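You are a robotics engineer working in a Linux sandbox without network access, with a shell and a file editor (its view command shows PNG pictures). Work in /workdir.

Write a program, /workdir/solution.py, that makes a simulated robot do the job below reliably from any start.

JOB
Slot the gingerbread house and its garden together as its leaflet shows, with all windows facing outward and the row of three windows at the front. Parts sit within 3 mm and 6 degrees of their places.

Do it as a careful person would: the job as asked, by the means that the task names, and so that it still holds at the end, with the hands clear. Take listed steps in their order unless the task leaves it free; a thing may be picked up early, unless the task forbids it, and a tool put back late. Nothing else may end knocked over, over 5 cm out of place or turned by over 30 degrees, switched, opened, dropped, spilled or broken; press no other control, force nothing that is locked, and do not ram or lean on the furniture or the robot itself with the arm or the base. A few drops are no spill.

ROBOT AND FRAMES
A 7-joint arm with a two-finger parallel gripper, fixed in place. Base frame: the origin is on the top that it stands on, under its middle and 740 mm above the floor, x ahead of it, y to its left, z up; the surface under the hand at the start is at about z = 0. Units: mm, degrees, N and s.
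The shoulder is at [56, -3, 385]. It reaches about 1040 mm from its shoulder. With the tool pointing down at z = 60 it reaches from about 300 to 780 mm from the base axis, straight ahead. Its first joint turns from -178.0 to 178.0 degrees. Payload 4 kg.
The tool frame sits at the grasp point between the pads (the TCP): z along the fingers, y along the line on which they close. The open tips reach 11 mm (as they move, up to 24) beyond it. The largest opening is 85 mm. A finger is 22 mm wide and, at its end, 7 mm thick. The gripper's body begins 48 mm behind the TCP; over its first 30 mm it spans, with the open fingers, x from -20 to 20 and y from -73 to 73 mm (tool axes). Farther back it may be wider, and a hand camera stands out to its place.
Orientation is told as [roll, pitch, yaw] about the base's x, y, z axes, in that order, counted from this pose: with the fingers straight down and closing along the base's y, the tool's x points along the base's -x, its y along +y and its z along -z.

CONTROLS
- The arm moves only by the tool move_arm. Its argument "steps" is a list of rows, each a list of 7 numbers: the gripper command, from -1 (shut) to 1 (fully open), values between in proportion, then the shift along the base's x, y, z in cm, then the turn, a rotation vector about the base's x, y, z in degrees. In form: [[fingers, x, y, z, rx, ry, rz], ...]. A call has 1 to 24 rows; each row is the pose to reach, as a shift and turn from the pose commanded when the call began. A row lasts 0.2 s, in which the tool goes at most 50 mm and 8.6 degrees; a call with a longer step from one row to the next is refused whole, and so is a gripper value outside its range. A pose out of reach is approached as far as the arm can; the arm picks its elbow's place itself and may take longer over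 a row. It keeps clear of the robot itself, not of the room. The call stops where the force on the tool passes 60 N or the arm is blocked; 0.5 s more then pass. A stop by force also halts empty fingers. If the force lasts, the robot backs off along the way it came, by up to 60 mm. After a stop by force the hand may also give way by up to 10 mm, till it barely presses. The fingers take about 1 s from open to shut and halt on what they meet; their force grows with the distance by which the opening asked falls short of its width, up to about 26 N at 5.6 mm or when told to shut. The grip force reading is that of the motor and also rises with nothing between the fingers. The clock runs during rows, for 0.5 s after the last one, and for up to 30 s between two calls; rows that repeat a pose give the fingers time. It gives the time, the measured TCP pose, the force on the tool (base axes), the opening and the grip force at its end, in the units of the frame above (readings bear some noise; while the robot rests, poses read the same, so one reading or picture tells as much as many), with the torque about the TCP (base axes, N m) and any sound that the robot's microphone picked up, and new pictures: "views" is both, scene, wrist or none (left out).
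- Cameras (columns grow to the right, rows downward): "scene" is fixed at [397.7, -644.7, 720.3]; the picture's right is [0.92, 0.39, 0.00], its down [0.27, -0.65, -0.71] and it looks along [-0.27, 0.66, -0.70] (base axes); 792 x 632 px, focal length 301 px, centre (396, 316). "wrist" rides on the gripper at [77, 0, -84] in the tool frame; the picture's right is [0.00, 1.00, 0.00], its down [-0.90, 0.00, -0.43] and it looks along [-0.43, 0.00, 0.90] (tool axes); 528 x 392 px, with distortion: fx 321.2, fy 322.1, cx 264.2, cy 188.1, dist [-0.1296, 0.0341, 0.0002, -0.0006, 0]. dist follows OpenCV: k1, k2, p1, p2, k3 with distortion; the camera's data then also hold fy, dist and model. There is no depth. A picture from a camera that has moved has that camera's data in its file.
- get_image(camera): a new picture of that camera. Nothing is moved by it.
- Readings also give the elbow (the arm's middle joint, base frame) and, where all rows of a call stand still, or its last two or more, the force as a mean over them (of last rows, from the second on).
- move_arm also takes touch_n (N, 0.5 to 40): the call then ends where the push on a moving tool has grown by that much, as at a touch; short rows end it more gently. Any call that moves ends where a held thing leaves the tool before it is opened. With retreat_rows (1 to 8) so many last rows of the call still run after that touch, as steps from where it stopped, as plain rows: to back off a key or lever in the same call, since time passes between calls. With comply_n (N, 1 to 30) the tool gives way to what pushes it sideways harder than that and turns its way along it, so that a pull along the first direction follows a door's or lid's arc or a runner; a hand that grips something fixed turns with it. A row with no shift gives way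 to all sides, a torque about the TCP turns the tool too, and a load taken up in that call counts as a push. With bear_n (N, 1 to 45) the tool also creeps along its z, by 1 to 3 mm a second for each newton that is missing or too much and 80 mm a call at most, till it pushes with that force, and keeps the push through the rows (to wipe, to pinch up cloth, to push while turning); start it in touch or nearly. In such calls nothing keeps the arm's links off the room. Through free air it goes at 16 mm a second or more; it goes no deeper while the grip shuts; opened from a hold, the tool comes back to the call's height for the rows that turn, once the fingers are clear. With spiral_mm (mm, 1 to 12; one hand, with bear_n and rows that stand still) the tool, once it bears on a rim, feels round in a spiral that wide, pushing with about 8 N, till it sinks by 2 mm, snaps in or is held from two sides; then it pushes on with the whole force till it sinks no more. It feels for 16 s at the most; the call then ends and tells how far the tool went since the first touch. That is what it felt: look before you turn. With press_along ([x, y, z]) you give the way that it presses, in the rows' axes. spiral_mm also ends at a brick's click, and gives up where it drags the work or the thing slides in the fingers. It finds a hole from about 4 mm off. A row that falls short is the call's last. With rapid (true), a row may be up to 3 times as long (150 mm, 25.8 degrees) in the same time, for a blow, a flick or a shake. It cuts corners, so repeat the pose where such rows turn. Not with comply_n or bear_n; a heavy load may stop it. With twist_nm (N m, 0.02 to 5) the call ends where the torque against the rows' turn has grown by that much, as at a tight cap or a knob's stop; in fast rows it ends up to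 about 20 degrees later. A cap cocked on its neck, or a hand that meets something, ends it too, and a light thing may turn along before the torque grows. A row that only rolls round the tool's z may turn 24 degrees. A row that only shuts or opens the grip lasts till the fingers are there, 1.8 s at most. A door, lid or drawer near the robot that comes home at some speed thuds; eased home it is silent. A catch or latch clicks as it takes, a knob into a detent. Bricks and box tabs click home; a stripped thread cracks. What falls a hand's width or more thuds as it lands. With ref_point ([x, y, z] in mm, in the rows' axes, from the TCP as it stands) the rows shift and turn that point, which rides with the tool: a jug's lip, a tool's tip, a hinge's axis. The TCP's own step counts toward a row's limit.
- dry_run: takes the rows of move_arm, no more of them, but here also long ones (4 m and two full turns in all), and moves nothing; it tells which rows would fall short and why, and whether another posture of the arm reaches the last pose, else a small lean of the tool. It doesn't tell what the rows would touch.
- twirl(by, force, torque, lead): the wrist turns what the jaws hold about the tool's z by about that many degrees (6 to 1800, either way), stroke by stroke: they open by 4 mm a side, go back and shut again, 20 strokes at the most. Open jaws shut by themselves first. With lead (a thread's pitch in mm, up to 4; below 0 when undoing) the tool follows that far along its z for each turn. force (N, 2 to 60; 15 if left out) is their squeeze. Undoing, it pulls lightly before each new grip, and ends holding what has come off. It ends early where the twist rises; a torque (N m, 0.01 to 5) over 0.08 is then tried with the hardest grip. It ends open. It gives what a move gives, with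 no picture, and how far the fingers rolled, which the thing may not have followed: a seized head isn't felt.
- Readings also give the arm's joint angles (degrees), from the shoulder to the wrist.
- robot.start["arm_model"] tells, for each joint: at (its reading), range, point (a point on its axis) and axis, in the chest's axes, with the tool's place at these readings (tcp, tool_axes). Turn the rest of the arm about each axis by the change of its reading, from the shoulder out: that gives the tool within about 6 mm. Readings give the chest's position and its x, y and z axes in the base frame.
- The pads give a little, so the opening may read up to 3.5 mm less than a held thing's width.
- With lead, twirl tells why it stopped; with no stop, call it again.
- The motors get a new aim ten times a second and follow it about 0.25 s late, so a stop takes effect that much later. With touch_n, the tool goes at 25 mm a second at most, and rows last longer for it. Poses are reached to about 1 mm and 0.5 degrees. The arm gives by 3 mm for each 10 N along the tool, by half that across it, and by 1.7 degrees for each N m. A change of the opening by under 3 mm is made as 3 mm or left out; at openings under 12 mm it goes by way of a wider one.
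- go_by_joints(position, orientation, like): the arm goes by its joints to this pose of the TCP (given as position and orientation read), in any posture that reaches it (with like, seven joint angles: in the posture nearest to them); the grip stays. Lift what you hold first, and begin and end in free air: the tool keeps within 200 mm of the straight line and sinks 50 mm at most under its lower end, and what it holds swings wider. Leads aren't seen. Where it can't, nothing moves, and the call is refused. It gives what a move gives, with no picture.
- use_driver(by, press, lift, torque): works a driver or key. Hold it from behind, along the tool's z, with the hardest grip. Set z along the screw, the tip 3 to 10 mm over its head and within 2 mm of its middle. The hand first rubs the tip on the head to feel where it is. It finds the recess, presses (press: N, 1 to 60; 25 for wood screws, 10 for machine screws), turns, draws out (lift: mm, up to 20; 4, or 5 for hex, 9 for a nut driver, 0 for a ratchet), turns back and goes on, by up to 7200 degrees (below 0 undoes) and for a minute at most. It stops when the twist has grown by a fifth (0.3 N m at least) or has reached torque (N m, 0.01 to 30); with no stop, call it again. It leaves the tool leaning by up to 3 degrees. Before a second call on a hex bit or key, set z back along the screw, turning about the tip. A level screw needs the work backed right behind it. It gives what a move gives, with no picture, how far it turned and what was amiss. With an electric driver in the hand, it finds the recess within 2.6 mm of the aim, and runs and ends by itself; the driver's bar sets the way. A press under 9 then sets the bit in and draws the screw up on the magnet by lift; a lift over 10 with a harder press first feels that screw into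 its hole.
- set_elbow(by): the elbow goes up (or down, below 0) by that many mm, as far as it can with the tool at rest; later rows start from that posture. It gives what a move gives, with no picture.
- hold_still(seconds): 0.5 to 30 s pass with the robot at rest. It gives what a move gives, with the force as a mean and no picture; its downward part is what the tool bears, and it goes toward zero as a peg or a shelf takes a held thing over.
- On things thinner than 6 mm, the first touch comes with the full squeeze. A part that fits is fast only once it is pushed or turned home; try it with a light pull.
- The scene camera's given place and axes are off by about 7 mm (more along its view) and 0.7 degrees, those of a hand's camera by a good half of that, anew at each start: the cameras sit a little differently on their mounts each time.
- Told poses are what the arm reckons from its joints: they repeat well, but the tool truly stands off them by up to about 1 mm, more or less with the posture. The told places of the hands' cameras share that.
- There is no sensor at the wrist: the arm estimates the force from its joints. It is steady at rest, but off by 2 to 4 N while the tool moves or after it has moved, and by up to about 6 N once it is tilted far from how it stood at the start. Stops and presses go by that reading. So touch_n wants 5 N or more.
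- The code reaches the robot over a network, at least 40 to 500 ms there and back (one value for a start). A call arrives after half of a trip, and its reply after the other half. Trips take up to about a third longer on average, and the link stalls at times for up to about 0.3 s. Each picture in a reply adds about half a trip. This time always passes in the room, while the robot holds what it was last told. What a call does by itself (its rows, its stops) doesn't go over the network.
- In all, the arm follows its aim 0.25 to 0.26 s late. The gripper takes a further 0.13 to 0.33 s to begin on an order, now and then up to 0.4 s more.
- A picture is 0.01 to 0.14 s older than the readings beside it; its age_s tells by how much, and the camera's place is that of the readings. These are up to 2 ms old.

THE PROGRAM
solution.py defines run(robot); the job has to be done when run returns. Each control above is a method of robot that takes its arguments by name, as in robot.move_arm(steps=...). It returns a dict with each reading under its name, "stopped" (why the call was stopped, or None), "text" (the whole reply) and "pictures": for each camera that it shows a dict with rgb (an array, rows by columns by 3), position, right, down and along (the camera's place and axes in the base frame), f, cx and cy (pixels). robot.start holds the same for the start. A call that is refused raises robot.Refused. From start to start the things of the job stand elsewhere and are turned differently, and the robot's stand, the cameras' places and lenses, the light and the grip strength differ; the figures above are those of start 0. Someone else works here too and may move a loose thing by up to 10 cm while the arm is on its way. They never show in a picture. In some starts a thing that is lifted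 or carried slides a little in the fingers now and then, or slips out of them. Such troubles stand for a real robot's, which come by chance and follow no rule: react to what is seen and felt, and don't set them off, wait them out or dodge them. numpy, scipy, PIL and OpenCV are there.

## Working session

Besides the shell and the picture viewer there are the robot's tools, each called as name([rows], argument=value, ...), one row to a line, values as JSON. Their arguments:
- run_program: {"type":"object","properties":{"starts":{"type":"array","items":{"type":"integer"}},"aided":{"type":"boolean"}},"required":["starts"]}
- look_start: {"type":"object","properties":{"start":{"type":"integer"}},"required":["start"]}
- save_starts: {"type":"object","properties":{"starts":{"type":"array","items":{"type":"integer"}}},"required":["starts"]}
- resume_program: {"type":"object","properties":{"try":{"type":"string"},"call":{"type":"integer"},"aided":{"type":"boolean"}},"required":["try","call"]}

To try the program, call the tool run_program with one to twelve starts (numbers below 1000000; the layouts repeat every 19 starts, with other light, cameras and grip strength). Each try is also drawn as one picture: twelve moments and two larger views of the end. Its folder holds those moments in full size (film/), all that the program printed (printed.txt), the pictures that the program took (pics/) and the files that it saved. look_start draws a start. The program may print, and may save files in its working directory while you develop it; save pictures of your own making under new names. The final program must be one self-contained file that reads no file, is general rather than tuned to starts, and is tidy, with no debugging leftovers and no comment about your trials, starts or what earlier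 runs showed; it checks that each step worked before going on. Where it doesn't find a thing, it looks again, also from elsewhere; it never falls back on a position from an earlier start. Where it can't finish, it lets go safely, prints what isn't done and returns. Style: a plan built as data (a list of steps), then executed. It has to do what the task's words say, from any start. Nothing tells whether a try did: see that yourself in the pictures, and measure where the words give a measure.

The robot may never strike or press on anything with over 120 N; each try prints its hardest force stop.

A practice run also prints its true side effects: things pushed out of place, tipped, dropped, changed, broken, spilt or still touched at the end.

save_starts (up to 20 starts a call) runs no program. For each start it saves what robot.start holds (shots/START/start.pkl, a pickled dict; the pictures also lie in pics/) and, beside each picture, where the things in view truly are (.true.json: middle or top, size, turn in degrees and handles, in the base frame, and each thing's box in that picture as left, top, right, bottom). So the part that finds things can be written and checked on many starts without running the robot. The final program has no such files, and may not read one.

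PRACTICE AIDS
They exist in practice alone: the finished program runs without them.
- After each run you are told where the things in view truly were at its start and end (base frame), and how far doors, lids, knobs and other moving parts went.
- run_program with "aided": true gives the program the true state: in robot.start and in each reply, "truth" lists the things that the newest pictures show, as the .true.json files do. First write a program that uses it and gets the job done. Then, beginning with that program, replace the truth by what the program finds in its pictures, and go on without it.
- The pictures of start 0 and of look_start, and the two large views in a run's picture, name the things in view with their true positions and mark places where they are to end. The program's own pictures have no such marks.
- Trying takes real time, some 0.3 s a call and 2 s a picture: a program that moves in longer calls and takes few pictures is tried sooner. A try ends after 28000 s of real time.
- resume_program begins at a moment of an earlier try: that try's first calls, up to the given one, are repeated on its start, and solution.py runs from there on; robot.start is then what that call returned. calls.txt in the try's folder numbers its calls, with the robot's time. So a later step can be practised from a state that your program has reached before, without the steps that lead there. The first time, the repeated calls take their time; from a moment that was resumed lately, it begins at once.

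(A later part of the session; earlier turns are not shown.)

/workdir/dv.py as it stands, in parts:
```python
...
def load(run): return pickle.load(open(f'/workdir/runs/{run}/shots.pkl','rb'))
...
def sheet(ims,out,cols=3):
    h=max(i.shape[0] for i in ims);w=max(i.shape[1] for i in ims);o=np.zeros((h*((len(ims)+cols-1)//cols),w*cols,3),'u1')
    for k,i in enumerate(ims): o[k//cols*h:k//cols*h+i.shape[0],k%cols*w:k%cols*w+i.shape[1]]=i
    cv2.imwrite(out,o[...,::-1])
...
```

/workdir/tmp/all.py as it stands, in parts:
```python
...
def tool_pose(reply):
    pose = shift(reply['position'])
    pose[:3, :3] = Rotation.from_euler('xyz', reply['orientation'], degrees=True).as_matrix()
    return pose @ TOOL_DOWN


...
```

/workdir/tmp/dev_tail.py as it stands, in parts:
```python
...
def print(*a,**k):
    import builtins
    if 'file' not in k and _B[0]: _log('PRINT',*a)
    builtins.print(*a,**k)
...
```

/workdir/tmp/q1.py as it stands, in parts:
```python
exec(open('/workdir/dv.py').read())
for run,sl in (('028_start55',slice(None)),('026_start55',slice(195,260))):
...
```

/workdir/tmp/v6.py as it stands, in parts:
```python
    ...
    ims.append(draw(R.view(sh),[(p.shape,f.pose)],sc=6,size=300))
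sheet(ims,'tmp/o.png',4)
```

run_program(starts=[54,55,61,63,64,65,66,67,68,69,70,71], aided=true)

```text
start 54: the program ran to its end; ended at 1315 s after 671 calls; force stops 0; side effects: none; picture: runs/030_start54/film.png
truly, at the start (base frame, mm): gingerbread base middle [468.0, -78.0, 12.0], turned 44.0 degrees; gingerbread gable middle [73.0, -286.0, 95.0], turned 47.0 degrees; gingerbread gable middle [180.0, -172.0, 95.0], turned 47.0 degrees; gingerbread front wall middle [142.0, -352.0, 60.0], turned 47.0 degrees; gingerbread back wall middle [251.0, -235.0, 60.0], turned 47.0 degrees; gingerbread roof middle [544.0, 137.0, 14.0], turned -40.0 degrees; chimney stack middle [606.0, -173.0, 15.0], turned -48.0 degrees; wafer chimney pot middle [658.0, -137.0, 15.0], turned -106.0 degrees; biscuit railing middle [249.0, -479.0, 24.0], turned 47.0 degrees; gingerbread roof middle [701.0, 158.0, 14.0], turned -44.0 degrees; chimney stack middle [879.0, 140.0, 15.0], turned -40.0 degrees; wafer chimney pot middle [637.0, 329.0, 15.0], turned 174.0 degrees; biscuit railing middle [317.0, -406.0, 24.0], turned 47.0 degrees; iced biscuit door middle [385.0, -333.0, 39.0], turned 47.0 degrees; gingerbread bay window middle [771.0, 284.0, 28.0], turned -13.0 degrees; tree trunk biscuit middle [225.0, -395.0, 43.0], turned 47.0 degrees
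truly, at the end (base frame, mm): gingerbread base middle [468.0, -78.0, 12.0], turned 44.0 degrees; gingerbread gable middle [401.0, -87.0, 102.0], turned 134.0 degrees; gingerbread gable middle [478.0, -11.0, 102.0], turned 134.0 degrees; gingerbread front wall middle [473.0, -83.0, 79.0], turned 44.0 degrees; gingerbread back wall middle [406.0, -14.0, 79.0], turned -136.0 degrees; gingerbread roof middle [411.0, -19.0, 161.0], turned -136.0 degrees; chimney stack middle [402.0, -87.0, 192.0], turned -136.0 degrees; wafer chimney pot middle [479.0, -11.0, 211.0], turned -83.0 degrees; biscuit railing middle [521.0, -161.0, 31.0], turned -136.0 degrees; gingerbread roof middle [468.0, -79.0, 161.0], turned 44.0 degrees; chimney stack middle [479.0, -11.0, 192.0], turned 45.0 degrees; wafer chimney pot middle [402.0, -87.0, 211.0], turned 151.0 degrees; biscuit railing middle [569.0, -113.0, 31.0], turned -135.0 degrees; iced biscuit door middle [499.0, -73.0, 46.0], turned 44.0 degrees; gingerbread bay window middle [470.0, -110.0, 40.0], turned 45.0 degrees; tree trunk biscuit middle [450.0, -177.0, 50.0], turned 44.0 degrees
front roof: it isn't where it was
placed 18 calls 667 pics 258 sim 1314.8 real 1526 cpu 96

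start 55: the program ran to its end; ended at 1243 s after 623 calls; force stops 0; side effects: none; picture: runs/030_start55/film.png
truly, at the start (base frame, mm): gingerbread base middle [336.0, 281.0, 12.0], turned 86.0 degrees; gingerbread gable middle [248.0, -113.0, 95.0], turned 86.0 degrees; gingerbread gable middle [259.0, 43.0, 95.0], turned 86.0 degrees; gingerbread front wall middle [343.0, -121.0, 60.0], turned 86.0 degrees; gingerbread back wall middle [354.0, 39.0, 60.0], turned 86.0 degrees; gingerbread roof middle [403.0, 527.0, 14.0], turned -97.0 degrees; chimney stack middle [544.0, 240.0, 15.0], turned 134.0 degrees; biscuit railing middle [506.0, -152.0, 24.0], turned 86.0 degrees; gingerbread roof middle [202.0, 521.0, 14.0], turned -103.0 degrees; chimney stack middle [316.0, 573.0, 15.0], turned -179.0 degrees; wafer chimney pot middle [293.0, 451.0, 15.0], turned -122.0 degrees; biscuit railing middle [513.0, -52.0, 24.0], turned 86.0 degrees; iced biscuit door middle [520.0, 48.0, 39.0], turned 86.0 degrees; gingerbread bay window middle [550.0, 476.0, 28.0], turned 125.0 degrees; tree trunk biscuit middle [435.0, -102.0, 43.0], turned 86.0 degrees; tree crown biscuit middle [442.0, 8.0, 34.0], turned 86.0 degrees
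truly, at the end (base frame, mm): gingerbread base middle [336.0, 281.0, 12.0], turned 86.0 degrees; gingerbread gable middle [293.0, 230.0, 102.0], turned 176.0 degrees; gingerbread gable middle [300.0, 338.0, 102.0], turned -4.0 degrees; gingerbread front wall middle [344.0, 281.0, 79.0], turned 86.0 degrees; gingerbread back wall middle [248.0, 288.0, 79.0], turned -94.0 degrees; gingerbread roof middle [255.0, 286.0, 161.0], turned -94.0 degrees; chimney stack middle [293.0, 231.0, 192.0], turned 86.0 degrees; wafer chimney pot middle [301.0, 338.0, 211.0], turned -161.0 degrees; biscuit railing middle [430.0, 255.0, 31.0], turned -93.0 degrees; gingerbread roof middle [337.0, 281.0, 161.0], turned 86.0 degrees; chimney stack middle [300.0, 338.0, 192.0], turned 86.0 degrees; wafer chimney pot middle [294.0, 231.0, 211.0], turned -158.0 degrees; biscuit railing middle [435.0, 323.0, 31.0], turned -94.0 degrees; iced biscuit door middle [356.0, 306.0, 46.0], turned 86.0 degrees; gingerbread bay window middle [358.0, 259.0, 40.0], turned 86.0 degrees; tree trunk biscuit middle [388.0, 196.0, 50.0], turned 86.0 degrees
door: it has slid in the fingers
placed 18 calls 618 pics 260 sim 1243.4 real 1541 cpu 102

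start 61: the program ran to its end; ended at 1172 s after 588 calls; force stops 0; side effects: none; picture: runs/030_start61/film.png
truly, at the start (base frame, mm): gingerbread base middle [392.0, -131.0, 12.0], turned 45.0 degrees; gingerbread gable middle [8.0, -287.0, 95.0], turned 31.0 degrees; gingerbread gable middle [143.0, -207.0, 95.0], turned 31.0 degrees; gingerbread front wall middle [55.0, -369.0, 60.0], turned 31.0 degrees; gingerbread back wall middle [193.0, -288.0, 60.0], turned 31.0 degrees; gingerbread roof middle [577.0, -56.0, 14.0], turned -43.0 degrees; chimney stack middle [767.0, -8.0, 15.0], turned -157.0 degrees; wafer chimney pot middle [725.0, 165.0, 15.0], turned -77.0 degrees; biscuit railing middle [123.0, -521.0, 24.0], turned 31.0 degrees; gingerbread roof middle [492.0, 130.0, 14.0], turned 29.0 degrees; chimney stack middle [661.0, 13.0, 15.0], turned 134.0 degrees; wafer chimney pot middle [562.0, 332.0, 15.0], turned 119.0 degrees; biscuit railing middle [208.0, -470.0, 24.0], turned 31.0 degrees; iced biscuit door middle [294.0, -419.0, 39.0], turned 31.0 degrees; gingerbread bay window middle [605.0, 45.0, 28.0], turned 89.0 degrees; tree trunk biscuit middle [123.0, -434.0, 43.0], turned 31.0 degrees
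truly, at the end (base frame, mm): gingerbread base middle [393.0, -131.0, 12.0], turned 45.0 degrees; gingerbread gable middle [326.0, -141.0, 102.0], turned 135.0 degrees; gingerbread gable middle [402.0, -65.0, 102.0], turned 135.0 degrees; gingerbread front wall middle [398.0, -137.0, 79.0], turned 45.0 degrees; gingerbread back wall middle [331.0, -69.0, 79.0], turned -135.0 degrees; gingerbread roof middle [335.0, -74.0, 161.0], turned -135.0 degrees; chimney stack middle [327.0, -142.0, 192.0], turned -135.0 degrees; wafer chimney pot middle [403.0, -65.0, 211.0], turned -84.0 degrees; biscuit railing middle [495.0, -165.0, 31.0], turned -135.0 degrees; gingerbread roof middle [393.0, -132.0, 161.0], turned 45.0 degrees; chimney stack middle [403.0, -65.0, 192.0], turned 45.0 degrees; wafer chimney pot middle [327.0, -142.0, 211.0], turned 59.0 degrees; biscuit railing middle [446.0, -213.0, 31.0], turned 45.0 degrees; iced biscuit door middle [424.0, -125.0, 46.0], turned 47.0 degrees; gingerbread bay window middle [395.0, -163.0, 40.0], turned 45.0 degrees; tree trunk biscuit middle [375.0, -230.0, 50.0], turned 45.0 degrees
placed 18 calls 584 pics 241 sim 1171.7 real 1455 cpu 102

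start 63: the program ran to its end; ended at 1382 s after 642 calls; force stops 0; side effects: none; picture: runs/030_start63/film.png
truly, at the start (base frame, mm): gingerbread base middle [469.0, -59.0, 12.0], turned 38.0 degrees; gingerbread gable middle [73.0, -275.0, 95.0], turned 46.0 degrees; gingerbread gable middle [182.0, -163.0, 95.0], turned 46.0 degrees; gingerbread front wall middle [140.0, -342.0, 60.0], turned 46.0 degrees; gingerbread back wall middle [251.0, -227.0, 60.0], turned 46.0 degrees; gingerbread roof middle [672.0, 137.0, 14.0], turned 41.0 degrees; chimney stack middle [587.0, -193.0, 15.0], turned 115.0 degrees; wafer chimney pot middle [590.0, 372.0, 15.0], turned -40.0 degrees; biscuit railing middle [245.0, -471.0, 24.0], turned 46.0 degrees; gingerbread roof middle [555.0, 221.0, 14.0], turned 38.0 degrees; chimney stack middle [720.0, 70.0, 15.0], turned 66.0 degrees; wafer chimney pot middle [811.0, 31.0, 15.0], turned -172.0 degrees; biscuit railing middle [315.0, -399.0, 24.0], turned 46.0 degrees; iced biscuit door middle [384.0, -327.0, 39.0], turned 46.0 degrees; gingerbread bay window middle [812.0, 231.0, 28.0], turned 176.0 degrees; tree trunk biscuit middle [222.0, -387.0, 43.0], turned 46.0 degrees
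truly, at the end (base frame, mm): gingerbread base middle [470.0, -59.0, 12.0], turned 38.0 degrees; gingerbread gable middle [402.0, -60.0, 102.0], turned 128.0 degrees; gingerbread gable middle [488.0, 6.0, 102.0], turned 128.0 degrees; gingerbread front wall middle [475.0, -65.0, 79.0], turned 38.0 degrees; gingerbread back wall middle [416.0, 11.0, 79.0], turned -142.0 degrees; gingerbread roof middle [420.0, 6.0, 161.0], turned -142.0 degrees; chimney stack middle [402.0, -60.0, 192.0], turned 37.0 degrees; wafer chimney pot middle [489.0, 6.0, 211.0], turned -88.0 degrees; biscuit railing middle [512.0, -147.0, 31.0], turned -143.0 degrees; gingerbread roof middle [471.0, -59.0, 161.0], turned 38.0 degrees; chimney stack middle [488.0, 6.0, 192.0], turned 38.0 degrees; wafer chimney pot middle [403.0, -60.0, 211.0], turned 172.0 degrees; biscuit railing middle [566.0, -106.0, 31.0], turned 38.0 degrees; iced biscuit door middle [501.0, -58.0, 46.0], turned 38.0 degrees; gingerbread bay window middle [468.0, -91.0, 40.0], turned 37.0 degrees; tree trunk biscuit middle [440.0, -154.0, 50.0], turned 38.0 degrees
bay window: it has slid in the fingers
door: it has slid in the fingers
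placed 18 calls 641 pics 270 sim 1381.5 real 1649 cpu 98

start 64: the program ran to its end; ended at 191 s after 93 calls; force stops 0; side effects: none; picture: runs/030_start64/film.png
truly, at the start (base frame, mm): gingerbread base middle [124.0, 378.0, 12.0], turned 138.0 degrees; gingerbread gable middle [336.0, 43.0, 95.0], turned 135.0 degrees; gingerbread gable middle [226.0, 154.0, 95.0], turned 135.0 degrees; gingerbread front wall middle [405.0, 109.0, 60.0], turned 135.0 degrees; gingerbread back wall middle [292.0, 222.0, 60.0], turned 135.0 degrees; gingerbread roof middle [-52.0, 570.0, 14.0], turned 135.0 degrees; chimney stack middle [326.0, 421.0, 15.0], turned -63.0 degrees; wafer chimney pot middle [-10.0, 666.0, 15.0], turned -108.0 degrees; biscuit railing middle [536.0, 211.0, 24.0], turned 135.0 degrees; gingerbread roof middle [-130.0, 494.0, 14.0], turned 136.0 degrees; chimney stack middle [-149.0, 704.0, 15.0], turned 122.0 degrees; wafer chimney pot middle [-219.0, 582.0, 15.0], turned -121.0 degrees; biscuit railing middle [466.0, 282.0, 24.0], turned 135.0 degrees; iced biscuit door middle [395.0, 353.0, 39.0], turned 135.0 degrees; gingerbread bay window middle [-6.0, 744.0, 28.0], turned 112.0 degrees; tree trunk biscuit middle [451.0, 190.0, 43.0], turned 135.0 degrees
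truly, at the end (base frame, mm): gingerbread base middle [124.0, 378.0, 12.0], turned 138.0 degrees; gingerbread gable middle [336.0, 43.0, 95.0], turned 135.0 degrees; gingerbread gable middle [226.0, 154.0, 95.0], turned 135.0 degrees; gingerbread front wall middle [405.0, 109.0, 60.0], turned 135.0 degrees; gingerbread back wall middle [292.0, 222.0, 60.0], turned 135.0 degrees; gingerbread roof middle [-52.0, 570.0, 14.0], turned 135.0 degrees; chimney stack middle [326.0, 421.0, 15.0], turned -63.0 degrees; wafer chimney pot middle [-10.0, 666.0, 15.0], turned -108.0 degrees; biscuit railing middle [536.0, 211.0, 24.0], turned 135.0 degrees; gingerbread roof middle [-130.0, 494.0, 14.0], turned 136.0 degrees; chimney stack middle [-149.0, 704.0, 15.0], turned 122.0 degrees; wafer chimney pot middle [-219.0, 582.0, 15.0], turned -121.0 degrees; biscuit railing middle [466.0, 282.0, 24.0], turned 135.0 degrees; iced biscuit door middle [395.0, 353.0, 39.0], turned 135.0 degrees; gingerbread bay window middle [-6.0, 744.0, 28.0], turned 112.0 degrees; tree trunk biscuit middle [451.0, 190.0, 43.0], turned 135.0 degrees
Not done: bay window, door, left gable, right gable, back wall, front wall, back roof, front roof, left stack, right stack, left pot, right pot, trunk, crown, left railing, right railing, pillar box, lamp post (a base is nowhere to be seen)
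placed 0 calls 89 pics 18 sim 191.1 real 200 cpu 17

start 65: the program ran to its end; ended at 1124 s after 572 calls; force stops 0; side effects: none; picture: runs/030_start65/film.png
truly, at the start (base frame, mm): gingerbread base middle [323.0, 290.0, 12.0], turned 82.0 degrees; gingerbread gable middle [283.0, -146.0, 95.0], turned 93.0 degrees; gingerbread gable middle [276.0, 10.0, 95.0], turned 93.0 degrees; gingerbread front wall middle [378.0, -143.0, 60.0], turned 93.0 degrees; gingerbread back wall middle [370.0, 17.0, 60.0], turned 93.0 degrees; gingerbread roof middle [428.0, 563.0, 14.0], turned -176.0 degrees; chimney stack middle [546.0, 250.0, 15.0], turned 33.0 degrees; wafer chimney pot middle [358.0, 463.0, 15.0], turned -4.0 degrees; biscuit railing middle [544.0, -156.0, 24.0], turned 93.0 degrees; gingerbread roof middle [236.0, 551.0, 14.0], turned 73.0 degrees; chimney stack middle [548.0, 471.0, 15.0], turned -171.0 degrees; wafer chimney pot middle [556.0, 591.0, 15.0], turned 154.0 degrees; biscuit railing middle [539.0, -56.0, 24.0], turned 93.0 degrees; iced biscuit door middle [534.0, 44.0, 39.0], turned 93.0 degrees; gingerbread bay window middle [399.0, 674.0, 28.0], turned -34.0 degrees; tree trunk biscuit middle [467.0, -114.0, 43.0], turned 93.0 degrees
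truly, at the end (base frame, mm): gingerbread base middle [323.0, 290.0, 12.0], turned 82.0 degrees; gingerbread gable middle [291.0, 350.0, 102.0], turned 172.0 degrees; gingerbread gable middle [276.0, 243.0, 102.0], turned 172.0 degrees; gingerbread front wall middle [331.0, 290.0, 79.0], turned 82.0 degrees; gingerbread back wall middle [236.0, 304.0, 79.0], turned -98.0 degrees; gingerbread roof middle [324.0, 291.0, 161.0], turned 82.0 degrees; chimney stack middle [276.0, 243.0, 192.0], turned 82.0 degrees; wafer chimney pot middle [276.0, 243.0, 211.0], turned -23.0 degrees; biscuit railing middle [425.0, 324.0, 31.0], turned -98.0 degrees; gingerbread roof middle [243.0, 303.0, 161.0], turned -98.0 degrees; chimney stack middle [291.0, 350.0, 192.0], turned 82.0 degrees; wafer chimney pot middle [291.0, 351.0, 211.0], turned 158.0 degrees; biscuit railing middle [415.0, 257.0, 31.0], turned -98.0 degrees; iced biscuit door middle [345.0, 314.0, 46.0], turned 82.0 degrees; gingerbread bay window middle [344.0, 266.0, 40.0], turned 82.0 degrees; tree trunk biscuit middle [368.0, 201.0, 50.0], turned 82.0 degrees
placed 18 calls 565 pics 229 sim 1123.9 real 1363 cpu 90

start 66: the program ran to its end; ended at 1160 s after 604 calls; force stops 0; side effects: none; picture: runs/030_start66/film.png
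truly, at the start (base frame, mm): gingerbread base middle [381.0, 266.0, 12.0], turned 90.0 degrees; gingerbread gable middle [282.0, -146.0, 95.0], turned 95.0 degrees; gingerbread gable middle [270.0, 10.0, 95.0], turned 95.0 degrees; gingerbread front wall middle [377.0, -140.0, 60.0], turned 95.0 degrees; gingerbread back wall middle [364.0, 19.0, 60.0], turned 95.0 degrees; gingerbread roof middle [357.0, 559.0, 14.0], turned 85.0 degrees; chimney stack middle [542.0, 375.0, 15.0], turned -96.0 degrees; wafer chimney pot middle [470.0, 483.0, 15.0], turned 75.0 degrees; biscuit railing middle [543.0, -147.0, 24.0], turned 95.0 degrees; gingerbread roof middle [209.0, 571.0, 14.0], turned 98.0 degrees; chimney stack middle [545.0, 254.0, 15.0], turned 55.0 degrees; wafer chimney pot middle [212.0, 396.0, 15.0], turned 44.0 degrees; biscuit railing middle [535.0, -48.0, 24.0], turned 95.0 degrees; iced biscuit door middle [527.0, 52.0, 39.0], turned 95.0 degrees; gingerbread bay window middle [442.0, 613.0, 28.0], turned -107.0 degrees; tree trunk biscuit middle [465.0, -108.0, 43.0], turned 95.0 degrees
truly, at the end (base frame, mm): gingerbread base middle [381.0, 266.0, 12.0], turned 90.0 degrees; gingerbread gable middle [341.0, 212.0, 102.0], turned 180.0 degrees; gingerbread gable middle [341.0, 320.0, 102.0], turned 180.0 degrees; gingerbread front wall middle [389.0, 267.0, 79.0], turned 90.0 degrees; gingerbread back wall middle [293.0, 267.0, 79.0], turned -90.0 degrees; gingerbread roof middle [300.0, 266.0, 161.0], turned -90.0 degrees; chimney stack middle [342.0, 213.0, 192.0], turned -90.0 degrees; wafer chimney pot middle [342.0, 212.0, 211.0], turned 56.0 degrees; biscuit railing middle [477.0, 314.0, 31.0], turned -90.0 degrees; gingerbread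 roof middle [382.0, 266.0, 161.0], turned 90.0 degrees; chimney stack middle [341.0, 321.0, 192.0], turned 90.0 degrees; wafer chimney pot middle [342.0, 320.0, 211.0], turned 32.0 degrees; biscuit railing middle [477.0, 246.0, 31.0], turned -90.0 degrees; iced biscuit door middle [400.0, 292.0, 46.0], turned 90.0 degrees; gingerbread bay window middle [406.0, 245.0, 40.0], turned 90.0 degrees; tree trunk biscuit middle [439.0, 184.0, 50.0], turned 90.0 degrees
placed 18 calls 601 pics 245 sim 1160.0 real 1456 cpu 99

start 67: the program ran to its end; ended at 1171 s after 613 calls; force stops 0; side effects: none; picture: runs/030_start67/film.png
truly, at the start (base frame, mm): gingerbread base middle [398.0, 271.0, 12.0], turned 98.0 degrees; gingerbread gable middle [257.0, -132.0, 95.0], turned 86.0 degrees; gingerbread gable middle [269.0, 23.0, 95.0], turned 86.0 degrees; gingerbread front wall middle [351.0, -141.0, 60.0], turned 86.0 degrees; gingerbread back wall middle [363.0, 18.0, 60.0], turned 86.0 degrees; gingerbread roof middle [480.0, 620.0, 14.0], turned -94.0 degrees; chimney stack middle [542.0, 471.0, 15.0], turned 65.0 degrees; biscuit railing middle [514.0, -174.0, 24.0], turned 86.0 degrees; gingerbread roof middle [241.0, 551.0, 14.0], turned 94.0 degrees; chimney stack middle [570.0, 683.0, 15.0], turned -96.0 degrees; biscuit railing middle [522.0, -74.0, 24.0], turned 86.0 degrees; iced biscuit door middle [530.0, 25.0, 39.0], turned 86.0 degrees; gingerbread bay window middle [404.0, 500.0, 28.0], turned 114.0 degrees; tree trunk biscuit middle [443.0, -123.0, 43.0], turned 86.0 degrees; tree crown biscuit middle [451.0, -14.0, 34.0], turned 86.0 degrees; liquorice lamp post middle [215.0, 682.0, 55.0], turned 89.0 degrees
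truly, at the end (base frame, mm): gingerbread base middle [397.0, 271.0, 12.0], turned 98.0 degrees; gingerbread gable middle [365.0, 212.0, 102.0], turned -172.0 degrees; gingerbread gable middle [350.0, 319.0, 102.0], turned 8.0 degrees; gingerbread front wall middle [405.0, 272.0, 79.0], turned 98.0 degrees; gingerbread back wall middle [310.0, 259.0, 79.0], turned -82.0 degrees; gingerbread roof middle [398.0, 271.0, 161.0], turned 98.0 degrees; chimney stack middle [366.0, 212.0, 192.0], turned 98.0 degrees; wafer chimney pot middle [366.0, 213.0, 211.0], turned 89.0 degrees; biscuit railing middle [496.0, 265.0, 31.0], turned -82.0 degrees; gingerbread roof middle [317.0, 260.0, 161.0], turned -82.0 degrees; chimney stack middle [350.0, 319.0, 192.0], turned 99.0 degrees; wafer chimney pot middle [350.0, 319.0, 211.0], turned -37.0 degrees; biscuit railing middle [486.0, 332.0, 31.0], turned -82.0 degrees; iced biscuit door middle [412.0, 299.0, 46.0], turned 98.0 degrees; gingerbread bay window middle [425.0, 254.0, 40.0], turned 98.0 degrees; tree trunk biscuit middle [466.0, 197.0, 50.0], turned 98.0 degrees
placed 18 calls 612 pics 245 sim 1171.2 real 1454 cpu 94

start 68: the program ran to its end; ended at 1289 s after 586 calls; force stops 0; side effects: none; picture: runs/030_start68/film.png
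truly, at the start (base frame, mm): gingerbread base middle [400.0, -132.0, 12.0], turned 52.0 degrees; gingerbread gable middle [-5.0, -341.0, 95.0], turned 42.0 degrees; gingerbread gable middle [111.0, -236.0, 95.0], turned 42.0 degrees; gingerbread front wall middle [58.0, -412.0, 60.0], turned 42.0 degrees; gingerbread back wall middle [176.0, -304.0, 60.0], turned 42.0 degrees; gingerbread roof middle [624.0, 15.0, 14.0], turned -35.0 degrees; chimney stack middle [783.0, 66.0, 15.0], turned 31.0 degrees; wafer chimney pot middle [591.0, 329.0, 15.0], turned -174.0 degrees; biscuit railing middle [154.0, -548.0, 24.0], turned 42.0 degrees; gingerbread roof middle [513.0, 127.0, 14.0], turned 55.0 degrees; chimney stack middle [621.0, -162.0, 15.0], turned -106.0 degrees; wafer chimney pot middle [572.0, -217.0, 15.0], turned 134.0 degrees; biscuit railing middle [228.0, -480.0, 24.0], turned 42.0 degrees; iced biscuit door middle [302.0, -413.0, 39.0], turned 42.0 degrees; gingerbread bay window middle [733.0, -49.0, 28.0], turned -143.0 degrees; tree trunk biscuit middle [137.0, -462.0, 43.0], turned 42.0 degrees
truly, at the end (base frame, mm): gingerbread base middle [400.0, -132.0, 12.0], turned 52.0 degrees; gingerbread gable middle [336.0, -150.0, 102.0], turned 142.0 degrees; gingerbread gable middle [403.0, -65.0, 102.0], turned 142.0 degrees; gingerbread front wall middle [408.0, -137.0, 79.0], turned 52.0 degrees; gingerbread back wall middle [332.0, -77.0, 79.0], turned -128.0 degrees; gingerbread roof middle [337.0, -82.0, 161.0], turned -128.0 degrees; chimney stack middle [337.0, -149.0, 192.0], turned -128.0 degrees; wafer chimney pot middle [403.0, -64.0, 211.0], turned 140.0 degrees; biscuit railing middle [506.0, -154.0, 31.0], turned 52.0 degrees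; gingerbread roof middle [402.0, -133.0, 161.0], turned 52.0 degrees; chimney stack middle [403.0, -64.0, 192.0], turned -129.0 degrees; wafer chimney pot middle [337.0, -150.0, 211.0], turned 142.0 degrees; biscuit railing middle [463.0, -208.0, 31.0], turned 51.0 degrees; iced biscuit door middle [431.0, -123.0, 46.0], turned 52.0 degrees; gingerbread bay window middle [407.0, -163.0, 40.0], turned 52.0 degrees; tree trunk biscuit middle [395.0, -232.0, 50.0], turned 52.0 degrees
placed 18 calls 584 pics 249 sim 1288.7 real 1515 cpu 93

start 69: the program ran to its end; ended at 186 s after 87 calls; force stops 0; side effects: none; picture: runs/030_start69/film.png
truly, at the start (base frame, mm): gingerbread base middle [392.0, 284.0, 12.0], turned 87.0 degrees; gingerbread gable middle [261.0, -113.0, 95.0], turned 86.0 degrees; gingerbread gable middle [271.0, 43.0, 95.0], turned 86.0 degrees; gingerbread front wall middle [355.0, -121.0, 60.0], turned 86.0 degrees; gingerbread back wall middle [366.0, 39.0, 60.0], turned 86.0 degrees; gingerbread roof middle [390.0, 477.0, 14.0], turned 0.0 degrees; chimney stack middle [385.0, 608.0, 15.0], turned -76.0 degrees; wafer chimney pot middle [437.0, 704.0, 15.0], turned 176.0 degrees; biscuit railing middle [519.0, -151.0, 24.0], turned 86.0 degrees; gingerbread roof middle [194.0, 505.0, 14.0], turned -94.0 degrees; chimney stack middle [529.0, 586.0, 15.0], turned 62.0 degrees; wafer chimney pot middle [486.0, 666.0, 15.0], turned 43.0 degrees; biscuit railing middle [525.0, -51.0, 24.0], turned 86.0 degrees; iced biscuit door middle [532.0, 49.0, 39.0], turned 86.0 degrees; gingerbread bay window middle [311.0, 617.0, 28.0], turned -65.0 degrees; tree trunk biscuit middle [447.0, -101.0, 43.0], turned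 86.0 degrees
truly, at the end (base frame, mm): gingerbread base middle [392.0, 284.0, 12.0], turned 87.0 degrees; gingerbread gable middle [261.0, -113.0, 95.0], turned 86.0 degrees; gingerbread gable middle [271.0, 43.0, 95.0], turned 86.0 degrees; gingerbread front wall middle [355.0, -121.0, 60.0], turned 86.0 degrees; gingerbread back wall middle [366.0, 39.0, 60.0], turned 86.0 degrees; gingerbread roof middle [390.0, 477.0, 14.0], turned 0.0 degrees; chimney stack middle [385.0, 608.0, 15.0], turned -76.0 degrees; wafer chimney pot middle [437.0, 704.0, 15.0], turned 176.0 degrees; biscuit railing middle [519.0, -151.0, 24.0], turned 86.0 degrees; gingerbread roof middle [194.0, 505.0, 14.0], turned -94.0 degrees; chimney stack middle [529.0, 586.0, 15.0], turned 62.0 degrees; wafer chimney pot middle [486.0, 666.0, 15.0], turned 43.0 degrees; biscuit railing middle [525.0, -51.0, 24.0], turned 86.0 degrees; iced biscuit door middle [532.0, 49.0, 39.0], turned 86.0 degrees; gingerbread bay window middle [311.0, 617.0, 28.0], turned -65.0 degrees; tree trunk biscuit middle [447.0, -101.0, 43.0], turned 86.0 degrees
Not done: bay window, door, left gable, right gable, back wall, front wall, back roof, front roof, left stack, right stack, left pot, right pot, trunk, crown, left railing, right railing, pillar box, lamp post (a base is nowhere to be seen)
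placed 0 calls 83 pics 17 sim 186.2 real 174 cpu 16

start 70: the program ran to its end; ended at 1260 s after 585 calls; force stops 0; side effects: none; picture: runs/030_start70/film.png
truly, at the start (base frame, mm): gingerbread base middle [365.0, -127.0, 12.0], turned 37.0 degrees; gingerbread gable middle [-13.0, -335.0, 95.0], turned 40.0 degrees; gingerbread gable middle [106.0, -234.0, 95.0], turned 40.0 degrees; gingerbread front wall middle [47.0, -409.0, 60.0], turned 40.0 degrees; gingerbread back wall middle [169.0, -306.0, 60.0], turned 40.0 degrees; gingerbread roof middle [590.0, 6.0, 14.0], turned 73.0 degrees; chimney stack middle [798.0, 61.0, 15.0], turned 143.0 degrees; wafer chimney pot middle [573.0, 161.0, 15.0], turned -51.0 degrees; biscuit railing middle [138.0, -548.0, 24.0], turned 40.0 degrees; gingerbread roof middle [460.0, 141.0, 14.0], turned 45.0 degrees; chimney stack middle [556.0, -228.0, 15.0], turned 129.0 degrees; wafer chimney pot middle [616.0, 148.0, 15.0], turned -153.0 degrees; biscuit railing middle [214.0, -483.0, 24.0], turned 40.0 degrees; iced biscuit door middle [291.0, -418.0, 39.0], turned 40.0 degrees; gingerbread bay window middle [697.0, -53.0, 28.0], turned -60.0 degrees; tree trunk biscuit middle [124.0, -462.0, 43.0], turned 40.0 degrees
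truly, at the end (base frame, mm): gingerbread base middle [366.0, -127.0, 12.0], turned 37.0 degrees; gingerbread gable middle [385.0, -63.0, 102.0], turned 127.0 degrees; gingerbread gable middle [298.0, -128.0, 102.0], turned 127.0 degrees; gingerbread front wall middle [370.0, -134.0, 79.0], turned 37.0 degrees; gingerbread back wall middle [312.0, -57.0, 79.0], turned -143.0 degrees; gingerbread roof middle [317.0, -62.0, 161.0], turned -143.0 degrees; chimney stack middle [385.0, -63.0, 192.0], turned -143.0 degrees; wafer chimney pot middle [385.0, -63.0, 211.0], turned -82.0 degrees; biscuit railing middle [408.0, -216.0, 31.0], turned -143.0 degrees; gingerbread roof middle [366.0, -129.0, 161.0], turned 37.0 degrees; chimney stack middle [299.0, -129.0, 192.0], turned 37.0 degrees; wafer chimney pot middle [299.0, -129.0, 211.0], turned 167.0 degrees; biscuit railing middle [462.0, -175.0, 31.0], turned -143.0 degrees; iced biscuit door middle [398.0, -127.0, 46.0], turned 37.0 degrees; gingerbread bay window middle [364.0, -160.0, 40.0], turned 37.0 degrees; tree trunk biscuit middle [335.0, -224.0, 50.0], turned 37.0 degrees
placed 18 calls 581 pics 238 sim 1260.1 real 1492 cpu 95

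start 71: the program ran to its end; ended at 1103 s after 572 calls; force stops 0; side effects: none; picture: runs/030_start71/film.png
truly, at the start (base frame, mm): gingerbread base middle [331.0, 289.0, 12.0], turned 86.0 degrees; gingerbread gable middle [256.0, -133.0, 95.0], turned 83.0 degrees; gingerbread gable middle [275.0, 22.0, 95.0], turned 83.0 degrees; gingerbread front wall middle [350.0, -147.0, 60.0], turned 83.0 degrees; gingerbread back wall middle [369.0, 12.0, 60.0], turned 83.0 degrees; gingerbread roof middle [356.0, 524.0, 14.0], turned 94.0 degrees; chimney stack middle [484.0, 484.0, 15.0], turned 70.0 degrees; wafer chimney pot middle [313.0, 633.0, 15.0], turned 104.0 degrees; biscuit railing middle [511.0, -186.0, 24.0], turned 83.0 degrees; gingerbread roof middle [216.0, 560.0, 14.0], turned 88.0 degrees; chimney stack middle [533.0, 286.0, 15.0], turned 1.0 degrees; wafer chimney pot middle [462.0, 626.0, 15.0], turned 105.0 degrees; biscuit railing middle [523.0, -87.0, 24.0], turned 83.0 degrees; iced biscuit door middle [535.0, 12.0, 39.0], turned 83.0 degrees; gingerbread bay window middle [495.0, 696.0, 28.0], turned 17.0 degrees; tree trunk biscuit middle [442.0, -133.0, 43.0], turned 83.0 degrees
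truly, at the end (base frame, mm): gingerbread base middle [331.0, 289.0, 12.0], turned 86.0 degrees; gingerbread gable middle [287.0, 239.0, 102.0], turned 176.0 degrees; gingerbread gable middle [295.0, 346.0, 102.0], turned -4.0 degrees; gingerbread front wall middle [339.0, 288.0, 79.0], turned 86.0 degrees; gingerbread back wall middle [243.0, 296.0, 79.0], turned -94.0 degrees; gingerbread roof middle [250.0, 295.0, 161.0], turned -94.0 degrees; chimney stack middle [287.0, 239.0, 192.0], turned 86.0 degrees; wafer chimney pot middle [295.0, 345.0, 211.0], turned 96.0 degrees; biscuit railing middle [426.0, 262.0, 31.0], turned -94.0 degrees; gingerbread roof middle [332.0, 289.0, 161.0], turned 86.0 degrees; chimney stack middle [295.0, 346.0, 192.0], turned -95.0 degrees; wafer chimney pot middle [287.0, 239.0, 211.0], turned 84.0 degrees; biscuit railing middle [431.0, 330.0, 31.0], turned -95.0 degrees; iced biscuit door middle [352.0, 313.0, 46.0], turned 86.0 degrees; gingerbread bay window middle [354.0, 266.0, 40.0], turned 86.0 degrees; tree trunk biscuit middle [383.0, 202.0, 50.0], turned 86.0 degrees
placed 18 calls 566 pics 235 sim 1102.5 real 1395 cpu 100
```

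```bash
cd /workdir; cut -c1-170 runs/030_start64/dev.txt; echo; cut -c1-170 runs/030_start69/dev.txt; echo; head -5 runs/026_start64/dev.txt; cat dv.py
```

```text
[4|0|10] search base 0.85[123,380,138] 0.85[123,380,138] 0.30[123,380,47] 0.9s
[7|1|15] search base 0.12[140,365,48] 0.12[140,366,48] 0.19[139,367,-42] 0.8s
[11|2|23] search base 0.72[124,376,138] 0.33[124,376,-42] 0.26[124,374,-132] 0.7s
[15|3|30] search base 0.08[135,370,-132] 0.07[134,371,48] 0.04[120,398,149] 0.7s
[20|4|40] search base 0.01[701,-239,-97] 0.01[661,-194,-87] 0.01[702,-240,174] 0.6s
[23|4|47]   refused go_by_joints it found no way there; nothing moved
[25|5|52] search base 0.79[123,382,138] 0.32[124,380,137] 0.17[124,380,-132] 0.7s
[28|6|57] search base 0.12[140,365,48] 0.12[140,366,48] 0.19[139,367,-42] 0.7s
[34|7|70] search base 0.02[161,-506,35] 0.03[159,-504,-145] 0.02[241,-580,54] 0.7s
[38|7|81]   refused go_by_joints it found no way there; nothing moved
[40|8|86] search base 0.77[123,382,138] 0.17[124,380,-132] 0.17[123,379,-43] 0.7s
[43|9|91] search base 0.04[181,418,-134] 0.04[181,418,-134] 0.02[188,422,-45] 0.8s
[50|10|106] search base 0.04[77,-439,-133] 0.04[73,-438,135] 0.05[75,-440,45] 0.7s
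[56|11|119] search base 0.03[276,743,-135] 0.04[275,749,45] 0.04[273,746,136] 0.8s
[59|12|125] search base 0.03[617,399,-134] 0.04[845,172,-134] 0.03[850,173,45] 0.8s
[63|13|131] search base 0.03[815,-332,11] 0.03[838,-337,0] 0.03[858,-328,91] 0.7s
[66|13|138]   refused go_by_joints it found no way there; nothing moved
[68|14|143] search base 0.01[227,720,64] 0.01[234,710,57] 0.00[234,697,-122] 0.8s
[74|15|156] search base 0.02[401,-703,-22] 0.02[411,-681,-148] 0.02[391,-711,153] 0.8s
[78|15|166]   refused go_by_joints it found no way there; nothing moved
[81|16|173] search base 0.01[251,721,61] 0.01[92,797,-2] 0.01[260,716,-119] 0.8s
[88|17|189] search base 0.02[169,-583,63] 0.03[160,-582,-115] 0.04[162,-586,157] 0.7s
[88|17|189] PRINT Not done: bay window, door, left gable, right gable, back wall, front wall, back roof, front roof, left stack, right stack, left pot, right pot, trunk, 
[89|17|191] PRINT placed 0 calls 89 pics 18 sim 191.1 real 200 cpu 17

[4|0|10] search base 0.83[394,287,87] 0.83[394,287,87] 0.27[395,288,-93] 0.9s
[7|1|15] search base 0.08[398,373,-92] 0.09[399,373,178] 0.07[399,372,87] 0.8s
[10|2|20] search base 0.82[395,285,88] 0.29[395,285,-2] 0.25[395,285,178] 0.8s
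[13|3|24] search base 0.03[387,393,-166] 0.03[387,395,106] 0.01[344,407,-19] 0.8s
[17|4|32] search base 0.02[634,-193,47] 0.03[658,-116,77] 0.02[627,-198,-138] 0.7s
[20|4|38]   refused go_by_joints it found no way there; nothing moved
[22|5|44] search base 0.12[397,269,78] 0.06[400,273,-11] 0.04[384,294,-33] 0.6s
[28|6|58] search base 0.01[571,-384,-73] 0.01[574,-380,18] 0.01[329,-591,-134] 0.7s
[32|6|69]   refused go_by_joints it found no way there; nothing moved
[34|7|74] search base 0.55[402,285,87] 0.12[407,285,-93] 0.03[387,295,149] 0.6s
[38|8|81] search base 0.04[381,384,101] 0.02[377,390,13] 0.05[375,376,-91] 0.7s
[44|9|99] search base 0.02[-238,-471,-10] 0.02[-236,-453,85] 0.02[-236,-443,-101] 0.7s
[50|10|113] search base 0.20[397,321,-3] 0.14[465,279,-92] 0.13[464,280,-2] 0.6s
[53|11|118] search base 0.04[724,391,180] 0.04[723,309,-180] 0.04[720,392,0] 0.7s
[57|12|125] search base 0.04[717,-377,0] 0.03[717,-431,0] 0.03[717,-383,-180] 0.7s
[60|12|132]   refused go_by_joints it found no way there; nothing moved
[62|13|138] search base 0.03[292,854,166] 0.02[83,818,135] 0.03[296,853,-16] 0.8s
[68|14|151] search base 0.03[318,-762,0] 0.02[337,-761,-80] 0.03[338,-765,90] 0.7s
[72|14|160]   refused go_by_joints it found no way there; nothing moved
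[75|15|168] search base 0.03[297,853,165] 0.01[94,809,134] 0.01[96,801,-49] 0.8s
[82|16|184] search base 0.01[-226,-832,-93] 0.01[-162,-797,-161] 0.01[-223,-849,93] 0.7s
[82|16|184] PRINT Not done: bay window, door, left gable, right gable, back wall, front wall, back roof, front roof, left stack, right stack, left pot, right pot, trunk, 
[83|16|186] PRINT placed 0 calls 83 pics 17 sim 186.2 real 174 cpu 16

[4|0|10] search base 0.85[123,380,138] 0.85[123,380,138] 0.30[123,380,48] 1.0s
[7|1|16] search base 0.11[140,365,48] 0.10[137,368,47] 0.14[138,368,-42] 0.8s
[11|2|23] search base 0.72[125,376,138] 0.35[125,376,-42] 0.26[125,374,-132] 0.7s
[15|3|30] search base 0.11[140,366,48] 0.18[139,367,-42] 0.09[136,369,48] 0.8s
[20|4|40] search base 0.04[396,63,145] 0.01[648,-190,-90] 0.03[392,66,56] 0.7s
import sys,pickle,numpy as np,time,json,os
np.set_printoptions(precision=2,suppress=True,linewidth=160)
import glob
open('/workdir/tmp/all_dv.py','w').write(''.join(open(f'/workdir/src/{n}.py').read() for n in 'a_frames b_shapes c_vision c_search d_parts e_arm f_room g_scout h_builder'.split()))
exec(compile(open('/workdir/tmp/all_dv.py').read(),'/workdir/tmp/all_dv.py','exec'))
def load(run): return pickle.load(open(f'/workdir/runs/{run}/shots.pkl','rb'))
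def P(x,y,z,yaw): return shift(x,y,z)@turn(yaw*Z)
def show(T): return np.r_[T[:3,3],Rotation.from_matrix(T[:3,:3]).as_euler('xyz',degrees=True)]
def draw(view,items,others=(),sc=3,crop=True,size=None):
    im=cv2.resize(((view.rgb/255)**.8*255).astype('u1'),None,fx=sc,fy=sc,interpolation=cv2.INTER_CUBIC);allp=[]
    for shape,pose in items:
        d=due_edges(view,shape,pose,list(others)+[i for i in items if i[1] is not pose])
        if not d: continue
        off,w=find_edges(view,*d[1:5],3);ok=(w*(abs(off)<1.2)).max(1)>.2
        for p,k in zip(d[1],ok): cv2.circle(im,tuple(np.round(((p+.5)*sc-.5)*8).astype(int)),10,(0,255,0) if k else (255,0,255),-1,cv2.LINE_AA,3)
        allp+=list(d[1])
    if crop and allp:
        a=np.array(allp);c=(a.min(0)+a.max(0))/2;h=(a.max(0)-a.min(0)).max()/2+12
        im=cv2.getRectSubPix(im,(int(2*h*sc),)*2,tuple(c*sc))
    if size: im=cv2.resize(im,(size,size) if crop else (size,int(size*392/528)),interpolation=cv2.INTER_AREA if im.shape[1]>size else cv2.INTER_CUBIC)
    return im[::-1,::-1]
def sheet(ims,out,cols=3):
    h=max(i.shape[0] for i in ims);w=max(i.shape[1] for i in ims);o=np.zeros((h*((len(ims)+cols-1)//cols),w*cols,3),'u1')
    for k,i in enumerate(ims): o[k//cols*h:k//cols*h+i.shape[0],k%cols*w:k%cols*w+i.shape[1]]=i
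    cv2.imwrite(out,o[...,::-1])
class Run:
    def __init__(s,name):
        s.name=name;s.S=load(name);d=pickle.load(open(f'/workdir/runs/{name}/fits.pkl','rb'));s.__dict__.update(d);s._v={}
    def view(s,i):
        if i not in s._v: s._v[i]=View(s.S[i],s.mount)
        return s._v[i]
    def sel(s,by=None,kind=None,shot=None,single=False):
        return [f for f in s.fits if (by is None or f['by']==by) and (kind is None or f['kind']==kind) and (shot is None or shot in f['shots']) and (not single or len(f['shots'])==1)]
    def others(s,f): return [(SHAPES[k],p) for k,p in f['others']]
    def refit(s,f,**k):
        a=dict(views=[s.view(i) for i in f['shots']],shape=SHAPES[f['kind']],start=f['start'],spread=f['spread'],others=s.others(f),spans=f['spans'],prior=f['prior'],play=f.get('play'),riders=[(SHAPES[n],p) for n,p in f.get('riders',())]);a.update(k);return fit(**a)
    def draw(s,f,i=0,size=300,pose=None,crop=True,sc=4):
        im=draw(s.view(f['shots'][i]),[(SHAPES[f['kind']],f['pose'] if pose is None else pose)],s.others(f),sc=sc,size=size,crop=crop).copy()
        cv2.putText(im,f"{s.name[-3:]}#{f['shots'][i]} e{f['e']:.2f} c{f['c']:.2f}",(2,14),0,.5,(255,255,0),1,cv2.LINE_AA);return im
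def crop(R,f,i=0,pose=None,sc=4,pad=14,w=None):
    v=R.view(f['shots'][i]);S=SHAPES[f['kind']];pose=f['pose'] if pose is None else pose
    im=draw(v,[(S,pose)],R.others(f),sc=sc,crop=False)[::-1,::-1]
    p=v.project(apply(pose,S.point));p=p[v.shows(p)] if v.shows(p).any() else p
    lo=np.maximum(p.min(0)-pad,0);hi=np.minimum(p.max(0)+pad,v.size)
    if w: c=(lo[0]+hi[0])/2;lo[0]=max(0,c-w/2);hi[0]=min(v.size[0],c+w/2)
    im=im[int(lo[1]*sc):int(hi[1]*sc),int(lo[0]*sc):int(hi[0]*sc)][::-1,::-1].copy()
    cv2.putText(im,f"{R.name[9:]}#{f['shots'][i]} {f['q']:.2f}",(2,14),0,.5,(255,255,0),1,cv2.LINE_AA);return im
def true_of(R,shot,name,near):
    c=[t for t in R.S[shot].get('truth',[]) if name in t['name']]
    return min(c,key=lambda t:norm(np.array(t['centre'])-near)) if c else None
def raw(R,sh,x0,x1,y0,y1,sc=4,grid=10):
    im=R.S[sh]['pictures']['wrist']['rgb'][y0:y1,x0:x1,:3]
    im=cv2.resize(((im/255)**.75*255).astype('u1'),None,fx=sc,fy=sc,interpolation=cv2.INTER_NEAREST if sc>4 else cv2.INTER_CUBIC)[::-1,::-1].copy()
    if grid:
        for x in range(0,im.shape[1],grid*sc): im[::6,x]=(0,255,255)
    cv2.putText(im,f"{R.name[9:]}#{sh}",(2,14),0,.5,(255,255,0),1,cv2.LINE_AA);return im
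def whole(R,sh,sc=2,box=None):
    F=[f for f in R.fits if f['shots']==[sh]];last={}
    for f in F:
        key=(f['kind'],tuple(np.round(f['pose'][:3,3]/25)))
        if f['by']=='fit_held':
            key=f['kind']
            if key in last and last[key]['spans']==(2,2): continue
        last[key]=f
    v=R.view(sh);im=cv2.resize(((v.rgb/255)**.8*255).astype('u1'),None,fx=sc,fy=sc,interpolation=cv2.INTER_CUBIC)
    for f in last.values():
        d=due_edges(v,SHAPES[f['kind']],f['pose'],R.others(f))
        if not d: continue
        off,w=find_edges(v,*d[1:5],3);ok=(w*(abs(off)<1.2)).max(1)>.2
        for p,k in zip(d[1],ok): cv2.circle(im,tuple(np.round(((p+.5)*sc-.5)*8).astype(int)),8,(0,255,0) if k else (255,0,255),-1,cv2.LINE_AA,3)
    im=im[::-1,::-1]
    if box: im=im[int(box[2]*sc):int(box[3]*sc),int(box[0]*sc):int(box[1]*sc)]
    im=im.copy();cv2.putText(im,f"{R.name[9:]}#{sh} "+' '.join(f"{f['kind'][:5]}{f['q']:.2f}" for f in last.values()),(2,14),0,.5,(255,255,0),1,cv2.LINE_AA);return im
```

```bash
cd /workdir; cat > tmp/q2.py <<'EOF'
exec(open('/workdir/dv.py').read())
ims=[]
for n in ('030_start64','030_start69'):
    S=load(n)
    for i in (0,1,3):
        im=S[i]['pictures']['wrist']['rgb'][::-1,::-1,:3].copy();cv2.putText(im,f'{n} {i}',(2,14),0,.5,(255,255,0),1);ims.append(im)
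        print(n,i,S[i]['position'],S[i]['orientation'],np.round(S[i]['pictures']['wrist']['position']))
sheet(ims,'tmp/o.png',3)
EOF
python tmp/q2.py; cut -c1-150 runs/026_start64/dev.txt | sed -n 1,14p
```

```text
030_start64 0 [229.1, 325.9, 380.4] [-0.2, 25.5, -103.5] [236. 358. 490.]
030_start64 1 [132.5, 411.4, 380.6] [0.1, 15.7, -107.9] [148. 461. 482.]
030_start64 3 [133.6, 407.6, 380.8] [-0.2, 15.6, -108.6] [150. 457. 483.]
030_start69 0 [231.8, 324.7, 380.9] [0.0, 25.4, -103.7] [239. 356. 490.]
030_start69 1 [367.8, 266.9, 381.1] [0.2, 25.3, -143.7] [394. 287. 490.]
030_start69 3 [367.8, 264.4, 381.0] [0.1, 25.7, -144.5] [394. 283. 490.]
[4|0|10] search base 0.85[123,380,138] 0.85[123,380,138] 0.30[123,380,48] 1.0s
[7|1|16] search base 0.11[140,365,48] 0.10[137,368,47] 0.14[138,368,-42] 0.8s
[11|2|23] search base 0.72[125,376,138] 0.35[125,376,-42] 0.26[125,374,-132] 0.7s
[15|3|30] search base 0.11[140,366,48] 0.18[139,367,-42] 0.09[136,369,48] 0.8s
[20|4|40] search base 0.04[396,63,145] 0.01[648,-190,-90] 0.03[392,66,56] 0.7s
[23|4|47]   refused go_by_joints it found no way there; nothing moved
[25|5|52] search base 0.78[123,382,138] 0.63[123,382,138] 0.18[123,381,-132] 0.7s
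[28|6|57] search base 0.83[123,381,138] 0.40[123,381,-42] 0.26[123,381,-132] 0.8s
[29|6|59]   refused go_by_joints it found no way there; nothing moved
[56|15|98]   refused go_by_joints it found no way there; nothing moved
[72|20|126]   refused go_by_joints it found no way there; nothing moved
[83|23|155]   refused go_by_joints it found no way there; nothing moved
[86|24|164] calib [ 1.02  2.29 -0.18 -0.15 -0.05  0.48] [123.18 377.49 137.52] 11
[86|24|164] search leaflet 0.43[474,-261,136] 0.30[-260,391,97] 0.29[-247,310,96] 0.7s
```

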